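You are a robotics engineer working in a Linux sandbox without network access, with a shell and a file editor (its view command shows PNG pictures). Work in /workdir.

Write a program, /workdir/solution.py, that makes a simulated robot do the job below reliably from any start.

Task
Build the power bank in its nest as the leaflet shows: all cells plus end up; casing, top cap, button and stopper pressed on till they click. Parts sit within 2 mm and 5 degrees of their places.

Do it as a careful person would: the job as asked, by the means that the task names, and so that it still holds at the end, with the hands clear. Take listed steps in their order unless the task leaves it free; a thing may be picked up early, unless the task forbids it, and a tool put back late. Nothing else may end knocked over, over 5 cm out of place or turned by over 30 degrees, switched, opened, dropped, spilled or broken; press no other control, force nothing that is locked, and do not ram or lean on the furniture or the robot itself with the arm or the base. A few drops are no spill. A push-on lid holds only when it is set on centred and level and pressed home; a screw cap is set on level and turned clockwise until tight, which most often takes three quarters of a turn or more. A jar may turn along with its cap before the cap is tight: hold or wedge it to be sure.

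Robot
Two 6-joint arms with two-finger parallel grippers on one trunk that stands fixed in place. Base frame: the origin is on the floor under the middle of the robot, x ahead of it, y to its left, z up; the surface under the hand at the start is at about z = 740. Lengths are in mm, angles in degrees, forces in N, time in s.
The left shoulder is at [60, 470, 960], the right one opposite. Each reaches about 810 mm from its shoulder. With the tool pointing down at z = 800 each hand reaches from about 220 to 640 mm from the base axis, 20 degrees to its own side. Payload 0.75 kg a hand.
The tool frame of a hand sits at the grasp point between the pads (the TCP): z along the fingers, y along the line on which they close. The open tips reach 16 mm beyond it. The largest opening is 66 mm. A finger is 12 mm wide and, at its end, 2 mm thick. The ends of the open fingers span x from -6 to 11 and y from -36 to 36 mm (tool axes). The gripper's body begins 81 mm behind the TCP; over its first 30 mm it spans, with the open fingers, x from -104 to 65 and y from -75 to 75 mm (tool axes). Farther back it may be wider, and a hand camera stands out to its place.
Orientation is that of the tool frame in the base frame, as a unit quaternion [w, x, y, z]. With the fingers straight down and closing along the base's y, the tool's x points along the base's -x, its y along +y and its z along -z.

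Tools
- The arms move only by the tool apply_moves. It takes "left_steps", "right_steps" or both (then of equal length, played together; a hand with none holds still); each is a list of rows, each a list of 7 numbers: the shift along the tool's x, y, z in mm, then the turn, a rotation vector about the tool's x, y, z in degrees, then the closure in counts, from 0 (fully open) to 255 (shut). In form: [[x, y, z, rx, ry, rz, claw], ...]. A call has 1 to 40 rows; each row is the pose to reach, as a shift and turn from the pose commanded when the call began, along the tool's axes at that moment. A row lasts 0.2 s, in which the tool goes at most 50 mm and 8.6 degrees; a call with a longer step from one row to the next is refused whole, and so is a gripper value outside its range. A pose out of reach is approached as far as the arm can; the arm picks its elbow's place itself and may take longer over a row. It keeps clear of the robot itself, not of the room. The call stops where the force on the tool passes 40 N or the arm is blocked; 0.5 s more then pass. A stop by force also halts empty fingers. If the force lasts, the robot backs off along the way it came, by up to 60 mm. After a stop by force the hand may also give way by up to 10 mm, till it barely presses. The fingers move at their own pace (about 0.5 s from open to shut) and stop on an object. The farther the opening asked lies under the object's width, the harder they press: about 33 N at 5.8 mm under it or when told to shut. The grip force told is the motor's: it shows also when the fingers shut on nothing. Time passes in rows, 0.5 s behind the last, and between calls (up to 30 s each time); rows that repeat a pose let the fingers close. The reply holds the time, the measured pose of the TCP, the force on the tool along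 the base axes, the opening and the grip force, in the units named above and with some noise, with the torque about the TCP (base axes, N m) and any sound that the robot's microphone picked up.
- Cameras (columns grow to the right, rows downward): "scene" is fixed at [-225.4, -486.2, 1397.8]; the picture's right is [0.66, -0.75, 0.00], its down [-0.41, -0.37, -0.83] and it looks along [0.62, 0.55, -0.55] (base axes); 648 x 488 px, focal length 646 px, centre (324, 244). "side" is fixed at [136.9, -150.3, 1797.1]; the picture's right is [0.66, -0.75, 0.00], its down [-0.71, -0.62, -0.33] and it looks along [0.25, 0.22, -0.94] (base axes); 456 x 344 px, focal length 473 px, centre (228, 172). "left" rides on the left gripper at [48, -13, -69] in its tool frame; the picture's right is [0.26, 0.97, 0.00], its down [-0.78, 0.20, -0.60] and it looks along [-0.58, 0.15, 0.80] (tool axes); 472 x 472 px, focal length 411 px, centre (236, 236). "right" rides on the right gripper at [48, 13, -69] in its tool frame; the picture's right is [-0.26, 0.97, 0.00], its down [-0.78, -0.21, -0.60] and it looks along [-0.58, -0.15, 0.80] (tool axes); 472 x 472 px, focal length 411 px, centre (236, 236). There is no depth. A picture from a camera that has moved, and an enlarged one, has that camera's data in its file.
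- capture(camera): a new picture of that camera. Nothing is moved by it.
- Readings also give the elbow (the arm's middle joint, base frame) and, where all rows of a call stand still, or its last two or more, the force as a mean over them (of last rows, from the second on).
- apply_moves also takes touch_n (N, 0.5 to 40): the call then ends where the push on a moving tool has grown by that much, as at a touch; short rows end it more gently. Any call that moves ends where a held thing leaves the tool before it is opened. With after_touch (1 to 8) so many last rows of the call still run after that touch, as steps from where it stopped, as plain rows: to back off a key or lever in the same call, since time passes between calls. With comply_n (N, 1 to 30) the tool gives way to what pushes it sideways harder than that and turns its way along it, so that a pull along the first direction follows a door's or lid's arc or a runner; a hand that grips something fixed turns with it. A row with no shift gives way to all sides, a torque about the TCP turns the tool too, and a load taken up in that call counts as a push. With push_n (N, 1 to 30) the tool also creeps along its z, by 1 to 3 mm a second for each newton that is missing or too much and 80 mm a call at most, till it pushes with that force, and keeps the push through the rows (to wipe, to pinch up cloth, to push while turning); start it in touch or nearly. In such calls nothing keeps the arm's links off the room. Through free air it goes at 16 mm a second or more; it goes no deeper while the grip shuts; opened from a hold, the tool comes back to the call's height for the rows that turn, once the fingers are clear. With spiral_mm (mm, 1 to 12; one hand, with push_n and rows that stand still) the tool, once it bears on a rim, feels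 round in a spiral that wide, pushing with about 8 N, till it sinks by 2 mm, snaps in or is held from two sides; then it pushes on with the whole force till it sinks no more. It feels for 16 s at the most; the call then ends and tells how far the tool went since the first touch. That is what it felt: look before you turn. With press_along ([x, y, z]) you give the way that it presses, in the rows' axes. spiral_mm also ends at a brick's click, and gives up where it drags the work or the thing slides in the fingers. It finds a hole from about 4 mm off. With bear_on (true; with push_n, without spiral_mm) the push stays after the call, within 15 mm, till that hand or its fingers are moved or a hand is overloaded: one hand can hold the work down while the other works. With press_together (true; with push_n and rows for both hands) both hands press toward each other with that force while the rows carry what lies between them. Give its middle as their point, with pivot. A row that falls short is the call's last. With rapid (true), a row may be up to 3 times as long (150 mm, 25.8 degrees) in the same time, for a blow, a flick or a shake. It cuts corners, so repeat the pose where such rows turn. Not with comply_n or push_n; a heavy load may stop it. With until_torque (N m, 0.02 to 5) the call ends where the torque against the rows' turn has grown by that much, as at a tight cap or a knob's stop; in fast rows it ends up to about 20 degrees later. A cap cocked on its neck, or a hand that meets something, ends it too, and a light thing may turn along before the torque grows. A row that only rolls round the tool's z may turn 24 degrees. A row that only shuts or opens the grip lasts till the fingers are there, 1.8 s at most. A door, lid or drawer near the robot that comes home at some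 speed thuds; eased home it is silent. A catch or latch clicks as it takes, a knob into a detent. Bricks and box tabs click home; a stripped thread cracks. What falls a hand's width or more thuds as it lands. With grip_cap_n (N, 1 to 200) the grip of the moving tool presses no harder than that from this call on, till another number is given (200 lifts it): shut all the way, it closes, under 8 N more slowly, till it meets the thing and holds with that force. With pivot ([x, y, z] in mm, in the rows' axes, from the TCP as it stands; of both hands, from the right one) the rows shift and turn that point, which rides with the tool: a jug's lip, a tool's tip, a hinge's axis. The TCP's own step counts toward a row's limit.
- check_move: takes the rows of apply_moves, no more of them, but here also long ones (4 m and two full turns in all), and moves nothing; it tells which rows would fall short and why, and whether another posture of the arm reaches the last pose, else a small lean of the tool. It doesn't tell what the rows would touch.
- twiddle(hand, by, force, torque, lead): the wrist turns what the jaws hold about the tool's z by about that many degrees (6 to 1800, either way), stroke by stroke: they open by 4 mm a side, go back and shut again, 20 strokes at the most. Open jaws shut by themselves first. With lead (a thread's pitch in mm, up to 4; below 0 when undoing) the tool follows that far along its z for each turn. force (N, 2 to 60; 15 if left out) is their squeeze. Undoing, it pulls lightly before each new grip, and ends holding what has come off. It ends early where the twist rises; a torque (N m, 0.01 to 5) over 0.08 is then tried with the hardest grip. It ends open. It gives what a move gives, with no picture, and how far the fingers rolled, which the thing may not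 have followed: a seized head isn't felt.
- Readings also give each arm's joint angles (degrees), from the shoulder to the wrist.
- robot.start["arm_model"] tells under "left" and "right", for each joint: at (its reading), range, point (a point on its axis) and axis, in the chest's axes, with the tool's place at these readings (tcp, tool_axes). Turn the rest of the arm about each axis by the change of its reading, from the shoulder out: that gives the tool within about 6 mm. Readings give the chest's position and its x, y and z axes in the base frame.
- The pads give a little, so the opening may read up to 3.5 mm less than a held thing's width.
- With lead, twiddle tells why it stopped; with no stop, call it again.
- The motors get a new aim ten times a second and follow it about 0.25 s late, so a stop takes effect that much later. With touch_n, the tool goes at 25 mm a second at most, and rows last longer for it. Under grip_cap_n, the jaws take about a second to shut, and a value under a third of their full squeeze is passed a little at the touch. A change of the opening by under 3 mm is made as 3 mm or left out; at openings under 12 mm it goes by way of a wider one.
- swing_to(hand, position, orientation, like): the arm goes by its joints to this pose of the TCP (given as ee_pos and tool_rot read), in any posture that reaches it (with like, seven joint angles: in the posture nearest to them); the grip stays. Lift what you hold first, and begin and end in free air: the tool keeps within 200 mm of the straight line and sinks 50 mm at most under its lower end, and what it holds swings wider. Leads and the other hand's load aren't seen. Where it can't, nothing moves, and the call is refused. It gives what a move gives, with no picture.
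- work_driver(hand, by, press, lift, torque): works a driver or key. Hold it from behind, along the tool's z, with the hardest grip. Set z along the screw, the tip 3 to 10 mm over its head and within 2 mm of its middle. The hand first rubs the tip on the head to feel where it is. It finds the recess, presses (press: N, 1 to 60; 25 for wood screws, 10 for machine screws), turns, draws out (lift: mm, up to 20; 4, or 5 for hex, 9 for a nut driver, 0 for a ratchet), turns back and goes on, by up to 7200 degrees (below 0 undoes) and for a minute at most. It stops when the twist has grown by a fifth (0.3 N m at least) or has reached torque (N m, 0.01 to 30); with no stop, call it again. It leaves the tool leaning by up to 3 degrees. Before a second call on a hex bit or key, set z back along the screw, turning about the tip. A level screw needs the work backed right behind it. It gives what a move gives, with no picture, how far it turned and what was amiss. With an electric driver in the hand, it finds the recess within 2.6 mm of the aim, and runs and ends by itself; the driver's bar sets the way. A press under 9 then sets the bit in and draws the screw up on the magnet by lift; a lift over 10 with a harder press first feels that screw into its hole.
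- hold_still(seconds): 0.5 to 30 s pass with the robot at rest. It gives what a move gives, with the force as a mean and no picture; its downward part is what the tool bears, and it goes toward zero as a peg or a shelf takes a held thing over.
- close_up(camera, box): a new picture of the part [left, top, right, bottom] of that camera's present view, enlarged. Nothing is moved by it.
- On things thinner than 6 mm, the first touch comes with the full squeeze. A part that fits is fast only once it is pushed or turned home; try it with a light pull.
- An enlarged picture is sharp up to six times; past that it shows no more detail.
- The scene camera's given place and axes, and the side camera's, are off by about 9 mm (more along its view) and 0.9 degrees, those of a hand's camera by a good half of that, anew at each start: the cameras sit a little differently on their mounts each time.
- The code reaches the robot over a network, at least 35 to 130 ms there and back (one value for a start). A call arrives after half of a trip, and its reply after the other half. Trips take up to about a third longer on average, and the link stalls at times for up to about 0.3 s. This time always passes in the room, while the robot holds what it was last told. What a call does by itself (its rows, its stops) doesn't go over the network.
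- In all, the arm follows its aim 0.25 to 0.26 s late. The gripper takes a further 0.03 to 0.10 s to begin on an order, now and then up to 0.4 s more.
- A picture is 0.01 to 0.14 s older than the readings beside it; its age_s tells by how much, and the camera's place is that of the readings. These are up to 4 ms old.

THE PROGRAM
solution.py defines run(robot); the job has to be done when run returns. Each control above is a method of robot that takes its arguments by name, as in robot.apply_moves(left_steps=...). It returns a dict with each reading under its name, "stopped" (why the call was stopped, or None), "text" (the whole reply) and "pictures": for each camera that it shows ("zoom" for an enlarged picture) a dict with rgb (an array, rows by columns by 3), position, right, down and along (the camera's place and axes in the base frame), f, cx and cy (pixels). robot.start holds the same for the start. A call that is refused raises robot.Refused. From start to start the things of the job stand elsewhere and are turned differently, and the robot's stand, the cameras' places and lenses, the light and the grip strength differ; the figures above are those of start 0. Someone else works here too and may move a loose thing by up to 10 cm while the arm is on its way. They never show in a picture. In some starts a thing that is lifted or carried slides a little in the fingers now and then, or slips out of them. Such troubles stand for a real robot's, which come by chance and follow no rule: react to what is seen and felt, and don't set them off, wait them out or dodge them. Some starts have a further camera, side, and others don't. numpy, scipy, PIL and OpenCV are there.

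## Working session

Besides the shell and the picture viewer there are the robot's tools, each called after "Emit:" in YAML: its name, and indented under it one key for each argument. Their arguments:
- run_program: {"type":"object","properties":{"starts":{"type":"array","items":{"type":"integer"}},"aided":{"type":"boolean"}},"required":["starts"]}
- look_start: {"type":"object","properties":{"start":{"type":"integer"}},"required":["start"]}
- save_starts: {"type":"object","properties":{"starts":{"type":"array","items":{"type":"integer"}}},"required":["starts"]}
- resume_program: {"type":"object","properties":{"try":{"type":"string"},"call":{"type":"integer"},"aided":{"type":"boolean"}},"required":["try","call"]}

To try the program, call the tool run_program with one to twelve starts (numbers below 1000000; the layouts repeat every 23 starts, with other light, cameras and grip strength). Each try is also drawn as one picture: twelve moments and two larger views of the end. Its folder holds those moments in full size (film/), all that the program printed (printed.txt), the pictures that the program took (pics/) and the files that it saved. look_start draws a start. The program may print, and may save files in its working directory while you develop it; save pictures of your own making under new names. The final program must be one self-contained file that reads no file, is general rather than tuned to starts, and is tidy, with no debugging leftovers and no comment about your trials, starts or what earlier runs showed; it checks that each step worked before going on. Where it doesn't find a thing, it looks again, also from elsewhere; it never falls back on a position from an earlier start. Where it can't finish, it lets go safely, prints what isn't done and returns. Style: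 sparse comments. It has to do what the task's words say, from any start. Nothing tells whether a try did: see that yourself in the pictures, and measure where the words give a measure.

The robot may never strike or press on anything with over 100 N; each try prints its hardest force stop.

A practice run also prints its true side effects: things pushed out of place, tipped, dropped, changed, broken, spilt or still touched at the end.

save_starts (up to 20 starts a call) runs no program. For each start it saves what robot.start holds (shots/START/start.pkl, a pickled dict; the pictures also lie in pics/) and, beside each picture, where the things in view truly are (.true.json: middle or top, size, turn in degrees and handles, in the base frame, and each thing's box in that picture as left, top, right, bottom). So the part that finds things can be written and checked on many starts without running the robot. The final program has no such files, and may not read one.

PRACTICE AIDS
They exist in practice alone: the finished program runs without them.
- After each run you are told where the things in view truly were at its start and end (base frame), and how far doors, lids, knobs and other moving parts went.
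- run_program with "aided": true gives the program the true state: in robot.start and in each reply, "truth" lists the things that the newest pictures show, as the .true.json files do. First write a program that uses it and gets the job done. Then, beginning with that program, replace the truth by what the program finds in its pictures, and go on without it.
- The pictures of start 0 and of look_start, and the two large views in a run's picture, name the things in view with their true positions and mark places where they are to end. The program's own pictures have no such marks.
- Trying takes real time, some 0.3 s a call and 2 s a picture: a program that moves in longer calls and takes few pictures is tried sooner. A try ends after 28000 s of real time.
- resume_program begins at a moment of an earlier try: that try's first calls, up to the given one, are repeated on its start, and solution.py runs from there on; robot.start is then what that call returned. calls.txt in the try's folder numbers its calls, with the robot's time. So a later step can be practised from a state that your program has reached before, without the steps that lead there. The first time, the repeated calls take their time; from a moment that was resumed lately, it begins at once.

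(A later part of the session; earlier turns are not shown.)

```bash
cd /workdir && grep -E "\] T " runs/028_start3/log.txt | cut -d' ' -f3- | cut -c1-150
```

```text
still 3 [ 0.01  1.33  0.35  0.1  -0.19  0.03] [-0.01  1.46  0.27  0.05  0.12 -0.31]
still 3 [ 0.02  1.33  0.34 -0.09 -0.17  0.07] [-0.03  1.46  0.28  0.09  0.15 -0.27]
still 3 [ 0.04  1.3   0.36 -0.1  -0.19  0.05] [-0.03  1.44  0.32  0.09  0.12 -0.28]
still 3 [ 0.04  1.29  0.35 -0.1  -0.18  0.05] [-0.05  1.43  0.3   0.09  0.19 -0.28]
sh+1 1 [0.03 1.32 0.3  0.12 0.   0.04] [-0.05  1.45  0.36  0.22 -0.05 -0.44]
sh-1 1 [ 0.04  1.28  0.32 -0.1   0.06  0.14] [-0.03  1.45  0.34 -0.25 -0.08  0.18]
sh+1 1 [ 0.03  1.46  0.27 -0.01  0.02  0.18] [-0.05  1.43  0.4  -0.13 -0.2   0.18]
sh-1 1 [ 0.03  1.46  0.27 -0.16  0.02  0.15] [-0.06  1.41  0.37 -0.01  0.14 -0.09]
sh+1 1 [ 0.01  1.46  0.24  0.02 -0.09  0.17] [-0.06  1.42  0.38  0.15 -0.04 -0.32]
sh+1 3 [ 0.02  1.47  0.26  0.02 -0.1   0.17] [-0.07  1.44  0.36 -0.23  0.16  0.02]
sh-1 3 [ 0.02  1.47  0.24 -0.09  0.11  0.13] [-0.04  1.41  0.27 -0.16  0.44 -0.01]
sh+1 3 [-0.    1.46  0.21  0.02  0.    0.17] [-0.07  1.41  0.28  0.01  0.37 -0.23]
sh-1 3 [ 0.02  1.28  0.29 -0.06 -0.01  0.25] [-0.02  1.4   0.24  0.06  0.42 -0.22]
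sh+1 3 [0.03 1.28 0.28 0.   0.03 0.24] [-0.05  1.4   0.24  0.07 -0.13 -0.07]
sh+1 8 [ 0.04  1.33  0.28 -0.09  0.03  0.26] [-0.03  1.44  0.21 -0.23 -0.09  0.08]
sh-1 8 [ 0.01  1.35  0.24 -0.08  0.33  0.15] [ 0.01  1.41  0.22 -0.16  0.05  0.3 ]
sh+1 8 [ 0.01  1.39  0.26 -0.1   0.1   0.25] [-0.    1.42  0.35 -0.11  0.03  0.11]
sh-1 8 [ 0.02  1.28  0.24 -0.08  0.23  0.25] [ 0.02  1.37  0.23 -0.2   0.33  0.13]
sh+1 8 [ 0.02  1.26  0.24 -0.01  0.    0.24] [-0.    1.38  0.22 -0.1   0.22 -0.09]
sh+1 20 [ 0.01  1.29  0.38 -0.   -0.08  0.23] [ 0.    1.48  0.12 -0.1   0.19 -0.08]
sh-1 20 [ 0.02  1.23  0.32 -0.09  0.25  0.25] [ 0.01  1.46  0.03 -0.14  0.42  0.01]
sh+1 20 [-0.    1.18  0.34  0.08 -0.12  0.22] [ 0.01  1.43  0.21 -0.06 -0.01 -0.22]
sh-1 20 [ 0.02  1.18  0.33  0.02  0.2  -0.05] [ 0.07  1.37  0.15 -0.43  0.3   0.43]
sh+1 20 [0.01 1.14 0.36 0.04 0.01 0.05] [ 0.04  1.38  0.22 -0.25 -0.04 -0.11]
mid 8 [ 0.03  1.18  0.34 -0.16  0.2   0.14] [ 0.05  1.35  0.22 -0.14  0.01  0.17]
wa+1 1 [ 0.77  1.16  0.37 -0.01  0.1   0.22] [ 0.88  1.39  0.12 -0.32  0.25  0.23]
wa-1 1 [-0.62  1.17  0.31 -0.11  0.11  0.07] [-0.77  1.3   0.21 -0.43  0.2   0.21]
wa+1 1 [ 0.78  1.16  0.37 -0.08 -0.24  0.24] [ 0.9   1.37  0.13 -0.15  0.23  0.09]
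wa-1 1 [-0.69  1.14  0.36 -0.15  0.02  0.15] [-0.74  1.31  0.16 -0.37  0.34  0.21]
wa+1 4 [0.81 1.13 0.37 0.11 0.23 0.06] [ 0.94  1.37  0.04 -0.14 -0.08  0.18]
wa-1 4 [-0.77  1.15  0.31  0.01  0.22  0.06] [-0.89  1.29  0.17  0.04  0.35 -0.23]
wa+1 4 [ 0.65  1.12  0.35  0.09  0.02 -0.03] [ 0.9   1.37  0.1  -0.14  0.12  0.08]
wa-1 4 [-0.92  1.12  0.33  0.21  0.02 -0.15] [-0.73  1.28  0.15 -0.12  0.14  0.03]
wa+1 12 [0.67 1.1  0.38 0.01 0.01 0.36] [ 1.    1.34  0.11 -0.38  0.11  0.25]
wa-1 12 [-0.77  1.05  0.4  -0.08  0.12  0.05] [-0.76  1.29  0.15 -0.13  0.13 -0.09]
wa+1 12 [ 0.96  1.05  0.4  -0.21  0.16  0.26] [ 0.86  1.31  0.11  0.09  0.08 -0.08]
wa-1 12 [-0.75  1.09  0.32 -0.01  0.01 -0.02] [-0.83  1.26  0.22  0.26  0.01 -0.34]
wr+1 1 [-0.16  1.07  0.38 -0.15  0.74  0.16] [ 0.16  1.27  0.15 -0.56  0.94  0.48]
wr-1 1 [-0.14  1.07  0.37 -0.   -0.49  0.15] [ 0.18  1.28 -0.07 -0.44 -0.18  0.51]
wr+1 1 [-0.16  1.06  0.37  0.07  0.84 -0.15] [ 0.16  1.3  -0.11 -0.36  1.23  0.41]
wr-1 1 [-0.15  1.05  0.37  0.09 -0.95 -0.15] [ 0.16  1.27 -0.07 -0.18 -0.36  0.16]
wr+1 4 [-0.12  1.04  0.39  0.11  0.68 -0.05] [ 0.1   1.24 -0.02  0.05  0.92 -0.2 ]
wr-1 4 [-0.07  1.06  0.34  0.09 -0.81  0.04] [ 0.06  1.25 -0.09 -0.08 -0.57  0.06]
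wr+1 4 [-0.1   1.01  0.39 -0.18  0.87  0.22] [ 0.07  1.28  0.04 -0.44  0.85  0.3 ]
wr-1 4 [-0.06  1.02  0.36  0.01 -0.86 -0.04] [ 0.04  1.23  0.05 -0.26 -0.37 -0.11]
wr+1 12 [-0.02  1.02  0.37 -0.01  0.48  0.16] [ 0.07  1.24  0.01 -0.27  1.13  0.07]
wr-1 12 [-0.03  1.02  0.34  0.14 -0.76  0.17] [ 0.03  1.23 -0.07 -0.48 -0.49  0.38]
wr+1 12 [-0.01  0.99  0.37  0.15  0.63  0.17] [ 0.07  1.27 -0.09 -0.34  0.89  0.11]
wr-1 12 [ 0.02  0.97  0.39  0.03 -0.67  0.15] [ 0.04  1.26 -0.08 -0.12 -0.76  0.1 ]
el+1 1 [-0.    0.97  1.26  0.03 -0.46  0.17] [ 0.06  1.28  0.74 -0.15  0.09  0.08]
el-1 1 [-0.01  1.01 -0.24 -0.17  0.22  0.25] [ 0.05  1.22 -0.13 -0.25  0.25  0.12]
el+1 1 [-0.02  1.02  0.73 -0.12  0.19  0.27] [ 0.05  1.27  0.83 -0.27  0.03 -0.01]
el-1 1 [-0.02  0.96 -0.31 -0.01  0.14  0.25] [ 0.03  1.24 -0.24 -0.19  0.24 -0.04]
el+1 4 [-0.02  0.99  0.74 -0.11  0.21 -0.04] [ 0.05  1.25  0.8  -0.35  0.05 -0.03]
el-1 4 [-0.03  0.98 -0.21  0.1   0.12 -0.07] [ 0.06  1.22 -0.93 -0.26  0.66  0.19]
el+1 4 [-0.02  0.97  0.6  -0.07  0.15 -0.01] [ 0.1   1.26  0.74 -0.23  0.11  0.12]
el-1 4 [-0.03  0.97 -0.11  0.12  0.21 -0.05] [ 0.06  1.22 -0.98 -0.26  0.73  0.09]
el+1 12 [-0.04  0.98  1.1  -0.01 -0.08  0.06] [ 0.06  1.26  0.83 -0.15 -0.    0.18]
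el-1 12 [-0.01  0.99 -0.62 -0.07  0.42  0.15] [ 0.07  1.22 -0.62 -0.05  0.24  0.  ]
el+1 12 [-0.01  1.01  1.02 -0.09 -0.11  0.24] [ 0.06  1.26  0.64 -0.34  0.21 -0.11]
el-1 12 [-0.    1.   -0.55  0.01  0.41  0.16] [ 0.05  1.24 -0.62 -0.04  0.59 -0.01]
```

```bash
cd /workdir; wc -l src/*.py dev/*.py
```

```text
   101 src/a_head.py
    94 src/b_mesh.py
   141 src/c_parts.py
   210 src/d_vision.py
    38 src/e_kin.py
   111 src/f_arm.py
    69 src/g_calib.py
   290 src/h_find.py
   241 src/i_plan.py
   166 src/j_rig.py
   139 src/k_job.py
   198 src/l_work.py
    67 dev/base0.py
    80 dev/bundle.py
    25 dev/dry.py
     8 dev/fits.py
     6 dev/guard.py
    71 dev/hooks.py
    13 dev/lay.py
     8 dev/lay2.py
    96 dev/lib.py
    80 dev/models.py
    13 dev/mont.py
    21 dev/rect.py
    13 dev/show.py
    13 dev/t1.py
     7 dev/t10.py
     9 dev/t11.py
     4 dev/t12.py
    13 dev/t13.py
    28 dev/t14.py
     8 dev/t15.py
    12 dev/t16.py
     4 dev/t17.py
     8 dev/t18.py
    13 dev/t19.py
    18 dev/t2.py
    26 dev/t20.py
    23 dev/t21.py
    12 dev/t22.py
    12 dev/t23.py
    19 dev/t24.py
    12 dev/t25.py
    11 dev/t26.py
    29 dev/t27.py
    11 dev/t28.py
     4 dev/t29.py
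     6 dev/t3.py
    15 dev/t30.py
    21 dev/t31.py
    24 dev/t32.py
    10 dev/t33.py
     8 dev/t34.py
     6 dev/t35.py
    13 dev/t36.py
    16 dev/t37.py
    19 dev/t38.py
    11 dev/t39.py
     9 dev/t4.py
    17 dev/t40.py
     8 dev/t5.py
    18 dev/t6.py
    34 dev/t7.py
     8 dev/t8.py
    16 dev/t8b.py
    11 dev/t8c.py
     7 dev/t9.py
    68 dev/x10.py
    45 dev/x11.py
    10 dev/x12.py
    17 dev/x13.py
    17 dev/x14.py
    21 dev/x15.py
    44 dev/x5.py
    31 dev/x6.py
    35 dev/x7.py
    31 dev/x8.py
    30 dev/x9.py
    16 dev/xlib.py
  3237 total
```

```bash
cd /workdir; cat src/a_head.py src/b_mesh.py src/c_parts.py
```

```text
"""Builds the power bank in its nest with two arms, guided by the hand cameras.

Lengths are in mm, angles in degrees unless named otherwise; poses are 4x4 matrices.
"""
import functools
import itertools
import re

import cv2
import numpy as np
from scipy.spatial.transform import Rotation

cv2.setNumThreads(1)

TABLE = 740.0
EX, EY, EZ = np.eye(3)
DOWN = np.diag([-1.0, 1.0, -1.0])


class Trouble(Exception):
    """A step that did not work out."""


# ---------------------------------------------------------------- geometry

def norm(v):
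    return np.linalg.norm(v, axis=-1)


def unit(v):
    v = np.asarray(v, float)
    return v / np.maximum(norm(v), 1e-12)[..., None]


def rot(v):
    return Rotation.from_rotvec(np.array(v, float), degrees=True).as_matrix()


def rotvec(R):
    return Rotation.from_matrix(R).as_rotvec(degrees=True)


def about(axis, degrees):
    a = np.radians(degrees)
    i, j = (axis + 1) % 3, (axis + 2) % 3
    R = np.zeros(np.shape(a) + (3, 3))
    R[..., axis, axis] = 1
    R[..., i, i] = R[..., j, j] = np.cos(a)
    R[..., j, i], R[..., i, j] = np.sin(a), -np.sin(a)
    return R


def angle(a, b):
    return np.degrees(np.arccos(np.clip(np.sum(unit(a) * unit(b), -1), -1, 1)))


def turn_onto(a, b):
    """The smallest rotation that takes direction a to direction b."""
    axis = np.cross(a, b)
    if norm(axis) < 1e-9:
        axis = np.cross(a, EX if abs(unit(a)[0]) < 0.9 else EY)
    return rot(unit(axis) * angle(a, b))


def pose(p=(0, 0, 0), R=np.eye(3)):
    p, R = np.asarray(p, float), np.asarray(R, float)
    T = np.zeros(np.broadcast_shapes(p.shape[:-1], R.shape[:-2]) + (4, 4))
    T[..., :3, :3], T[..., :3, 3], T[..., 3, 3] = R, p, 1
    return T


def inv(T):
    Rt = np.swapaxes(T[..., :3, :3], -1, -2)
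    return pose(-(Rt @ T[..., :3, 3:])[..., 0], Rt)


def apply(T, X):
    return np.asarray(X, float) @ np.swapaxes(T[..., :3, :3], -1, -2) + (T[:3, 3] if T.ndim == 2 else T[..., None, :3, 3])


def shifted(T, d):
    return pose(T[..., :3, 3] + np.asarray(d, float), T[..., :3, :3])


def nudged(T, d):
    """T shifted by d[:3] and turned about its own origin by d[3:], both in base axes."""
    return pose(T[:3, 3] + d[:3], rot(d[3:]) @ T[:3, :3])


def gap(A, B):
    """The nudge that takes B to A."""
    return np.r_[A[:3, 3] - B[:3, 3], rotvec(A[:3, :3] @ B[:3, :3].T)]


def spread(shift, turn, axes=np.eye(3)):
    """Covariance of a nudge from its standard deviations along the given axes."""
    C = np.zeros((6, 6))
    C[:3, :3] = axes @ np.diag(np.square(shift) * np.ones(3)) @ axes.T
    C[3:, 3:] = axes @ np.diag(np.square(turn) * np.ones(3)) @ axes.T
    return C


# ---------------------------------------------------------------- shapes

PAINT = {
    'black': (45, 45, 48), 'hole': (30, 30, 31), 'base': (55, 57, 64), 'white': (175, 175, 165),
    'silver': (170, 172, 175), 'grey': (118, 122, 126), 'ink': (60, 62, 66), 'table': (85, 122, 148),
    'green': (30, 115, 55), 'pcb': (34, 96, 58), 'yellow': (170, 128, 22), 'orange': (180, 88, 30),
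    'red': (155, 42, 38), 'blue': (30, 58, 122), 'purple': (92, 42, 128), 'finger': (30, 30, 31),
}
TONES = np.array(list(PAINT.values()), float)


def outline(length, width, z, radius=0.0, x=0.0, y=0.0, steps=4):
    """A level loop: a rectangle, its corners rounded if a radius is given."""
    points = []
    for k, (sx, sy) in enumerate(((1, 1), (-1, 1), (-1, -1), (1, -1))):
        for a in np.radians(90 * k + (np.linspace(0, 90, steps + 1) if radius else np.zeros(1))):
            points.append((x + sx * (length / 2 - radius) + radius * np.cos(a),
                           y + sy * (width / 2 - radius) + radius * np.sin(a), z))
    return np.array(points)


def circle(diameter, z, x=0.0, y=0.0, n=24):
    a = np.arange(n) * 2 * np.pi / n
    return np.c_[x + diameter / 2 * np.cos(a), y + diameter / 2 * np.sin(a), np.full(n, z)]


def square_round(x0, x1, width, z, x, n=24):
    """A rectangle as a loop that pairs point for point with a circle about x."""
    d = circle(2, 0, n=n)[:, :2]
    d /= np.abs(d).max(1, keepdims=True)
    return np.c_[x + d[:, 0] * np.where(d[:, 0] > 0, x1 - x, x - x0), d[:, 1] * width / 2, np.full(n, z)]


def patch(loop, paint):
    return [(loop[0], loop[i], loop[i + 1], paint) for i in range(1, len(loop) - 1)]


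def loft(loops, paint, ends=True):
    """Skin over loops that run up the outside and down the inside; paint is one name or one per band."""
    paints = [paint] * (len(loops) + 1) if isinstance(paint, str) else paint
    faces = patch(loops[0][::-1], paints[0]) + patch(loops[-1], paints[-1]) if ends else []
    for a, b, colour in zip(loops, loops[1:], paints[1:]):
        for i in range(len(a)):
            faces += [(a[i - 1], a[i], b[i], colour), (a[i - 1], b[i], b[i - 1], colour)]
    return faces


def block(length, width, z0, z1, paint, x=0.0, y=0.0, radius=0.0):
    return loft([outline(length, width, z, radius, x, y) for z in (z0, z1)], paint)


def moved(faces, T):
    return [(*apply(T, f[:3]), f[3]) for f in faces]


class Mesh:
    """Painted triangles and the edges between them that can show in a picture."""

    def __init__(self, faces):
        tri = np.array([f[:3] for f in faces])
        normal = np.cross(tri[:, 1] - tri[:, 0], tri[:, 2] - tri[:, 0])
        keep = norm(normal) > 1e-9
        self.tri, self.normal = tri[keep], unit(normal[keep])
        self.paint = np.array([list(PAINT).index(f[3]) for f in faces])[keep]
        self.lo, self.hi = self.tri.min((0, 1)), self.tri.max((0, 1))
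        keys = [[tuple(v) for v in t] for t in np.round(self.tri, 3).tolist()]
        sides = {}
        for i, t in enumerate(keys):
            for k in range(3):
                sides.setdefault(tuple(sorted((t[k - 1], t[k]))), []).append((i, k))
        edges = []
        for users in sides.values():
            (i, k), j = users[0], users[-1][0]
            cos = self.normal[i] @ self.normal[j]
            alike = i != j and self.paint[i] == self.paint[j]
            if not (alike and cos > 0.9999):
                edges.append((i, j, k, not (alike and cos > 0.85)))
        i, j, k, sharp = np.array(edges).T
        self.ends = np.stack([self.tri[i, k - 1], self.tri[i, k]], 1)
        self.beside, self.sharp = np.c_[i, j], sharp > 0


    def skin(self):
        """Points all over the surface, close enough to leave no gap in a height map."""
        points = []
        for tri in self.tri:
            a, b, c = np.roll(tri, -np.argmin(norm(np.roll(tri, -1, 0) - np.roll(tri, -2, 0))), 0)
            s = np.linspace(0, 1, int(max(norm(b - a), norm(c - a)) / 1.2) + 2)[:, None, None]
            t = np.linspace(0, 1, int(norm(c - b) / 1.2) + 2)[:, None]
            points.append((a + s * (b - a + t * (c - b))).reshape(-1, 3))
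        points = np.concatenate(points)
        return points[np.unique(np.floor(points / 0.9) @ (1, 2 ** 12, 2 ** 24), return_index=True)[1]]

# ---------------------------------------------------------------- the parts
# Each part's origin is the middle of its underside, with x along its length.

CORNERS = list(itertools.product((-1, 1), repeat=2))
PITCH = 20.45


def nest_shape():
    faces = block(155.5, 63.5, -10, -4, 'base', radius=5) + block(117.4, 38.8, -4, 0, 'white')
    for sx, sy in CORNERS:
        faces += loft([circle(7.1, z, sx * 71, sy * 25, 16) for z in (-4, -3.3)], 'silver')
        faces += block(17.1, 3, 0, 8.7, 'white', sx * 50.15, sy * 17.9) + block(3, 15.4, 0, 8.7, 'white', sx * 57.2, sy * 8.7)
    for sx, paint in ((1, 'green'), (-1, 'yellow')):
        faces += patch(outline(44.3, 8.3, -3.9, 0, sx * 30, -25.9), paint)
    return faces


def bottom_shape():
    return loft([outline(*loop) for loop in (
        (109, 27.6, 0, 3), (110, 28.6, 0.5, 3.5), (110, 28.6, 4, 3.5), (106.8, 25, 4, 1.5), (106.8, 25, 11, 1.5),
        (104.4, 22.6, 11, 0.1), (104.4, 22.6, 4, 0.1))], 'black')


def green_shape():
    faces = block(103.45, 21.66, 0, 2, 'pcb')
    for k in range(-2, 3):
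        faces += loft([circle(12.9, z, k * PITCH) for z in (2, 2.6)], 'silver')
    return faces


def bored(length, width, height, bore, paint):
    faces = loft([outline(length, width, z) for z in (0, height)], paint, ends=False)
    for k in range(-2, 3):
        x = k * PITCH
        x0, x1 = -length / 2 if k == -2 else x - PITCH / 2, length / 2 if k == 2 else x + PITCH / 2
        faces += loft([square_round(x0, x1, width, height, x), circle(bore, height, x), circle(bore, 0, x),
                       square_round(x0, x1, width, 0, x)], paint, ends=False)
    return faces


def cell_shape():
    body = loft([circle(d, z, n=32) for d, z in ((15, 0), (18, 1.5), (18, 62.9), (15, 64.4))], 'purple')
    return body + patch(circle(14.95, 64.45), 'white') + loft([circle(7.9, z) for z in (64.4, 65)], 'silver')


def orange_shape():
    faces = bored(103.2, 21.7, 8.85, 19.6, 'orange')
    faces += loft([outline(*loop) for loop in ((103.2, 21.7, 8.85), (103.2, 21.7, 10.25), (96.9, 11.6, 10.25),
                                               (96.9, 11.6, 8.85), (103.2, 21.7, 8.85))], 'orange', ends=False)
    for sx, sy in CORNERS:
        faces += block(7.5, 1.1, 10.25, 15, 'orange', sx * 47.85, sy * 10.3)
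        faces += block(1.1, 7.2, 10.25, 15, 'orange', sx * 51.05, sy * 7.25)
    return faces


def board_shape():
    return (block(99.6, 18.3, 0, 1.3, 'blue') + block(13.8, 6.35, 1.3, 10.7, 'silver', -28)
            + patch(outline(12, 4.55, 10.75, 0, -28), 'hole') + block(9, 3.8, 1.3, 10.6, 'silver', -2, radius=1.85)
            + block(10, 10, 1.3, 6.2, 'ink', 13, radius=2) + block(6, 6, 1.3, 5, 'silver', 32)
            + loft([circle(3.5, z, 32, n=12) for z in (5, 11)], 'hole'))


def casing_shape():
    loops = [outline(110, 28.4, z, 2, steps=2) for z in (0, 82)] + [outline(107.85, 26.25, z, 0.9, steps=2) for z in (82, 0)]
    return loft(loops + loops[:1], 'grey', ends=False)


def top_shape():
    faces = loft([outline(*loop) for loop in ((106.9, 24.9, 0, 1.5), (106.9, 24.9, 5.2, 1.5), (110.5, 29, 5.2, 3.5),
                                              (110.5, 29, 9.5, 3.5), (109.5, 28, 10, 3))], 'black')
    for x, length, width, radius in ((-28, 14.7, 7.4, 1), (32, 8.75, 8.75, 1), (-2, 10.8, 5.1, 2.5)):
        faces += loft([outline(length, width, 10.05, radius, x),
                       outline(length - 2.8, width - 2.8, 10.05, max(radius - 1.4, 0.05), x)], 'silver', ends=False)
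    for x in (9, 13, 17, 21):
        faces += patch(circle(2, 10.05, x, n=8), 'silver')
    return faces


def button_shape():
    return loft([circle(d, z) for d, z in ((3.2, 0), (5.75, 1.3), (5.75, 4.85), (11.8, 4.85), (12.8, 5.35), (12.8, 11.5),
                                           (11.8, 12))], 'green')


def stopper_shape():
    return (loft([outline(9.2, 1.7, 0), outline(11.8, 4.3, 1.3), outline(11.8, 4.3, 5.2)], 'yellow')
            + loft([outline(*loop) for loop in ((16.1, 9.1, 5.2, 2.5), (17.1, 10.1, 5.7, 3), (17.1, 10.1, 11.5, 3),
                                                (16.1, 9.1, 12, 2.5))], 'yellow'))


def cell_mat_shape():
    faces = block(205, 290, 0, 6, 'white', radius=6)
    for k in range(-2, 3):
        faces += loft([outline(size, size, z, 0, 40 * k, 122) for size, z in ((26, 6), (26, 20), (21, 20), (21, 6))], 'white')
    return faces + block(20, 13, 6, 11, 'white', -35, -114) + block(13, 13, 6, 11, 'white', 35, -114)


def leaflet_shape():
    return loft([outline(440, 193, 0, 0, 0, 86.5), outline(440, 10, 265, 0, 0, 130)], 'white')


# Cuts through a finger in the tool frame: z, the span in x, and its inner and outer face from the pad.
FINGER_SECTIONS = np.array([(-57, -17, 24, 6, 25), (-50, -25, 32, 5.6, 25), (-40, -24, 32, 4.8, 24.5),
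                            (-33, -19.5, 24, 4.2, 23), (-27, -16.4, 18, 3.7, 21), (16, -1.5, 8.6, 0, 1.2)])


def finger_shape(side):
    return loft([outline(x1 - x0, outer - inner, z, 0, (x0 + x1) / 2, side * (outer + inner) / 2)
                 for z, x0, x1, inner, outer in FINGER_SECTIONS], 'finger')


SHAPES = {name: Mesh(faces) for name, faces in {
    'nest': nest_shape(), 'bottom cap': bottom_shape(), 'green plate': green_shape(),
    'black holder': bored(103.4, 21.7, 12, 20, 'black'), 'cell': cell_shape(), 'orange holder': orange_shape(),
    'red plate': block(99.35, 18, 0, 2, 'red') + patch(outline(90, 5.3, 2.1), 'silver'), 'board': board_shape(),
    'casing': casing_shape(), 'top cap': top_shape(), 'stopper': stopper_shape(), 'button': button_shape(),
    'cell mat': cell_mat_shape(), 'narrow mat': block(150, 290, 0, 6, 'white', radius=6), 'leaflet': leaflet_shape(),
    'box': block(154, 110, 0, 95, 'white', 0, 45), 'riser': block(84, 8, -7, -0.5, 'white'),
}.items()}
FINGERS = {side: Mesh(finger_shape(side)) for side in (-1, 1)}

UPRIGHT, OVER, ON_SIDE = np.eye(3), about(0, 180), about(0, 90)
HALF_TURN = about(2, 180)


class Kind:
    """A kind of part: its colour, the ways it can lie (with how likely each is), and what turns leave it the same."""

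    def __init__(self, colour, rests=(), twins=(HALF_TURN,), count=1, is_round=False):
        self.colour, self.rests, self.count, self.is_round = colour, [(UPRIGHT, 1.0), *rests], count, is_round
        self.twins = [UPRIGHT, *twins]


KINDS = {
    'bottom cap': Kind('black'), 'green plate': Kind('green'), 'black holder': Kind('black'),
    'cell': Kind('purple', [(OVER, 0.9), (ON_SIDE, 1.0), (about(0, 45), 0.9)], (), 5, True),
    'orange holder': Kind('orange'), 'red plate': Kind('red'), 'board': Kind('blue', twins=()),
    'casing': Kind('grey', [(ON_SIDE, 1.0)], (HALF_TURN, OVER, OVER @ HALF_TURN)), 'top cap': Kind('black', twins=()),
    'stopper': Kind('yellow', [(OVER, 1.0), (ON_SIDE, 0.95), (about(0, 62), 0.95)]),
    'button': Kind('green', [(OVER, 1.0), (ON_SIDE, 0.95), (about(0, 55), 0.95)], (), 1, True),
}
```

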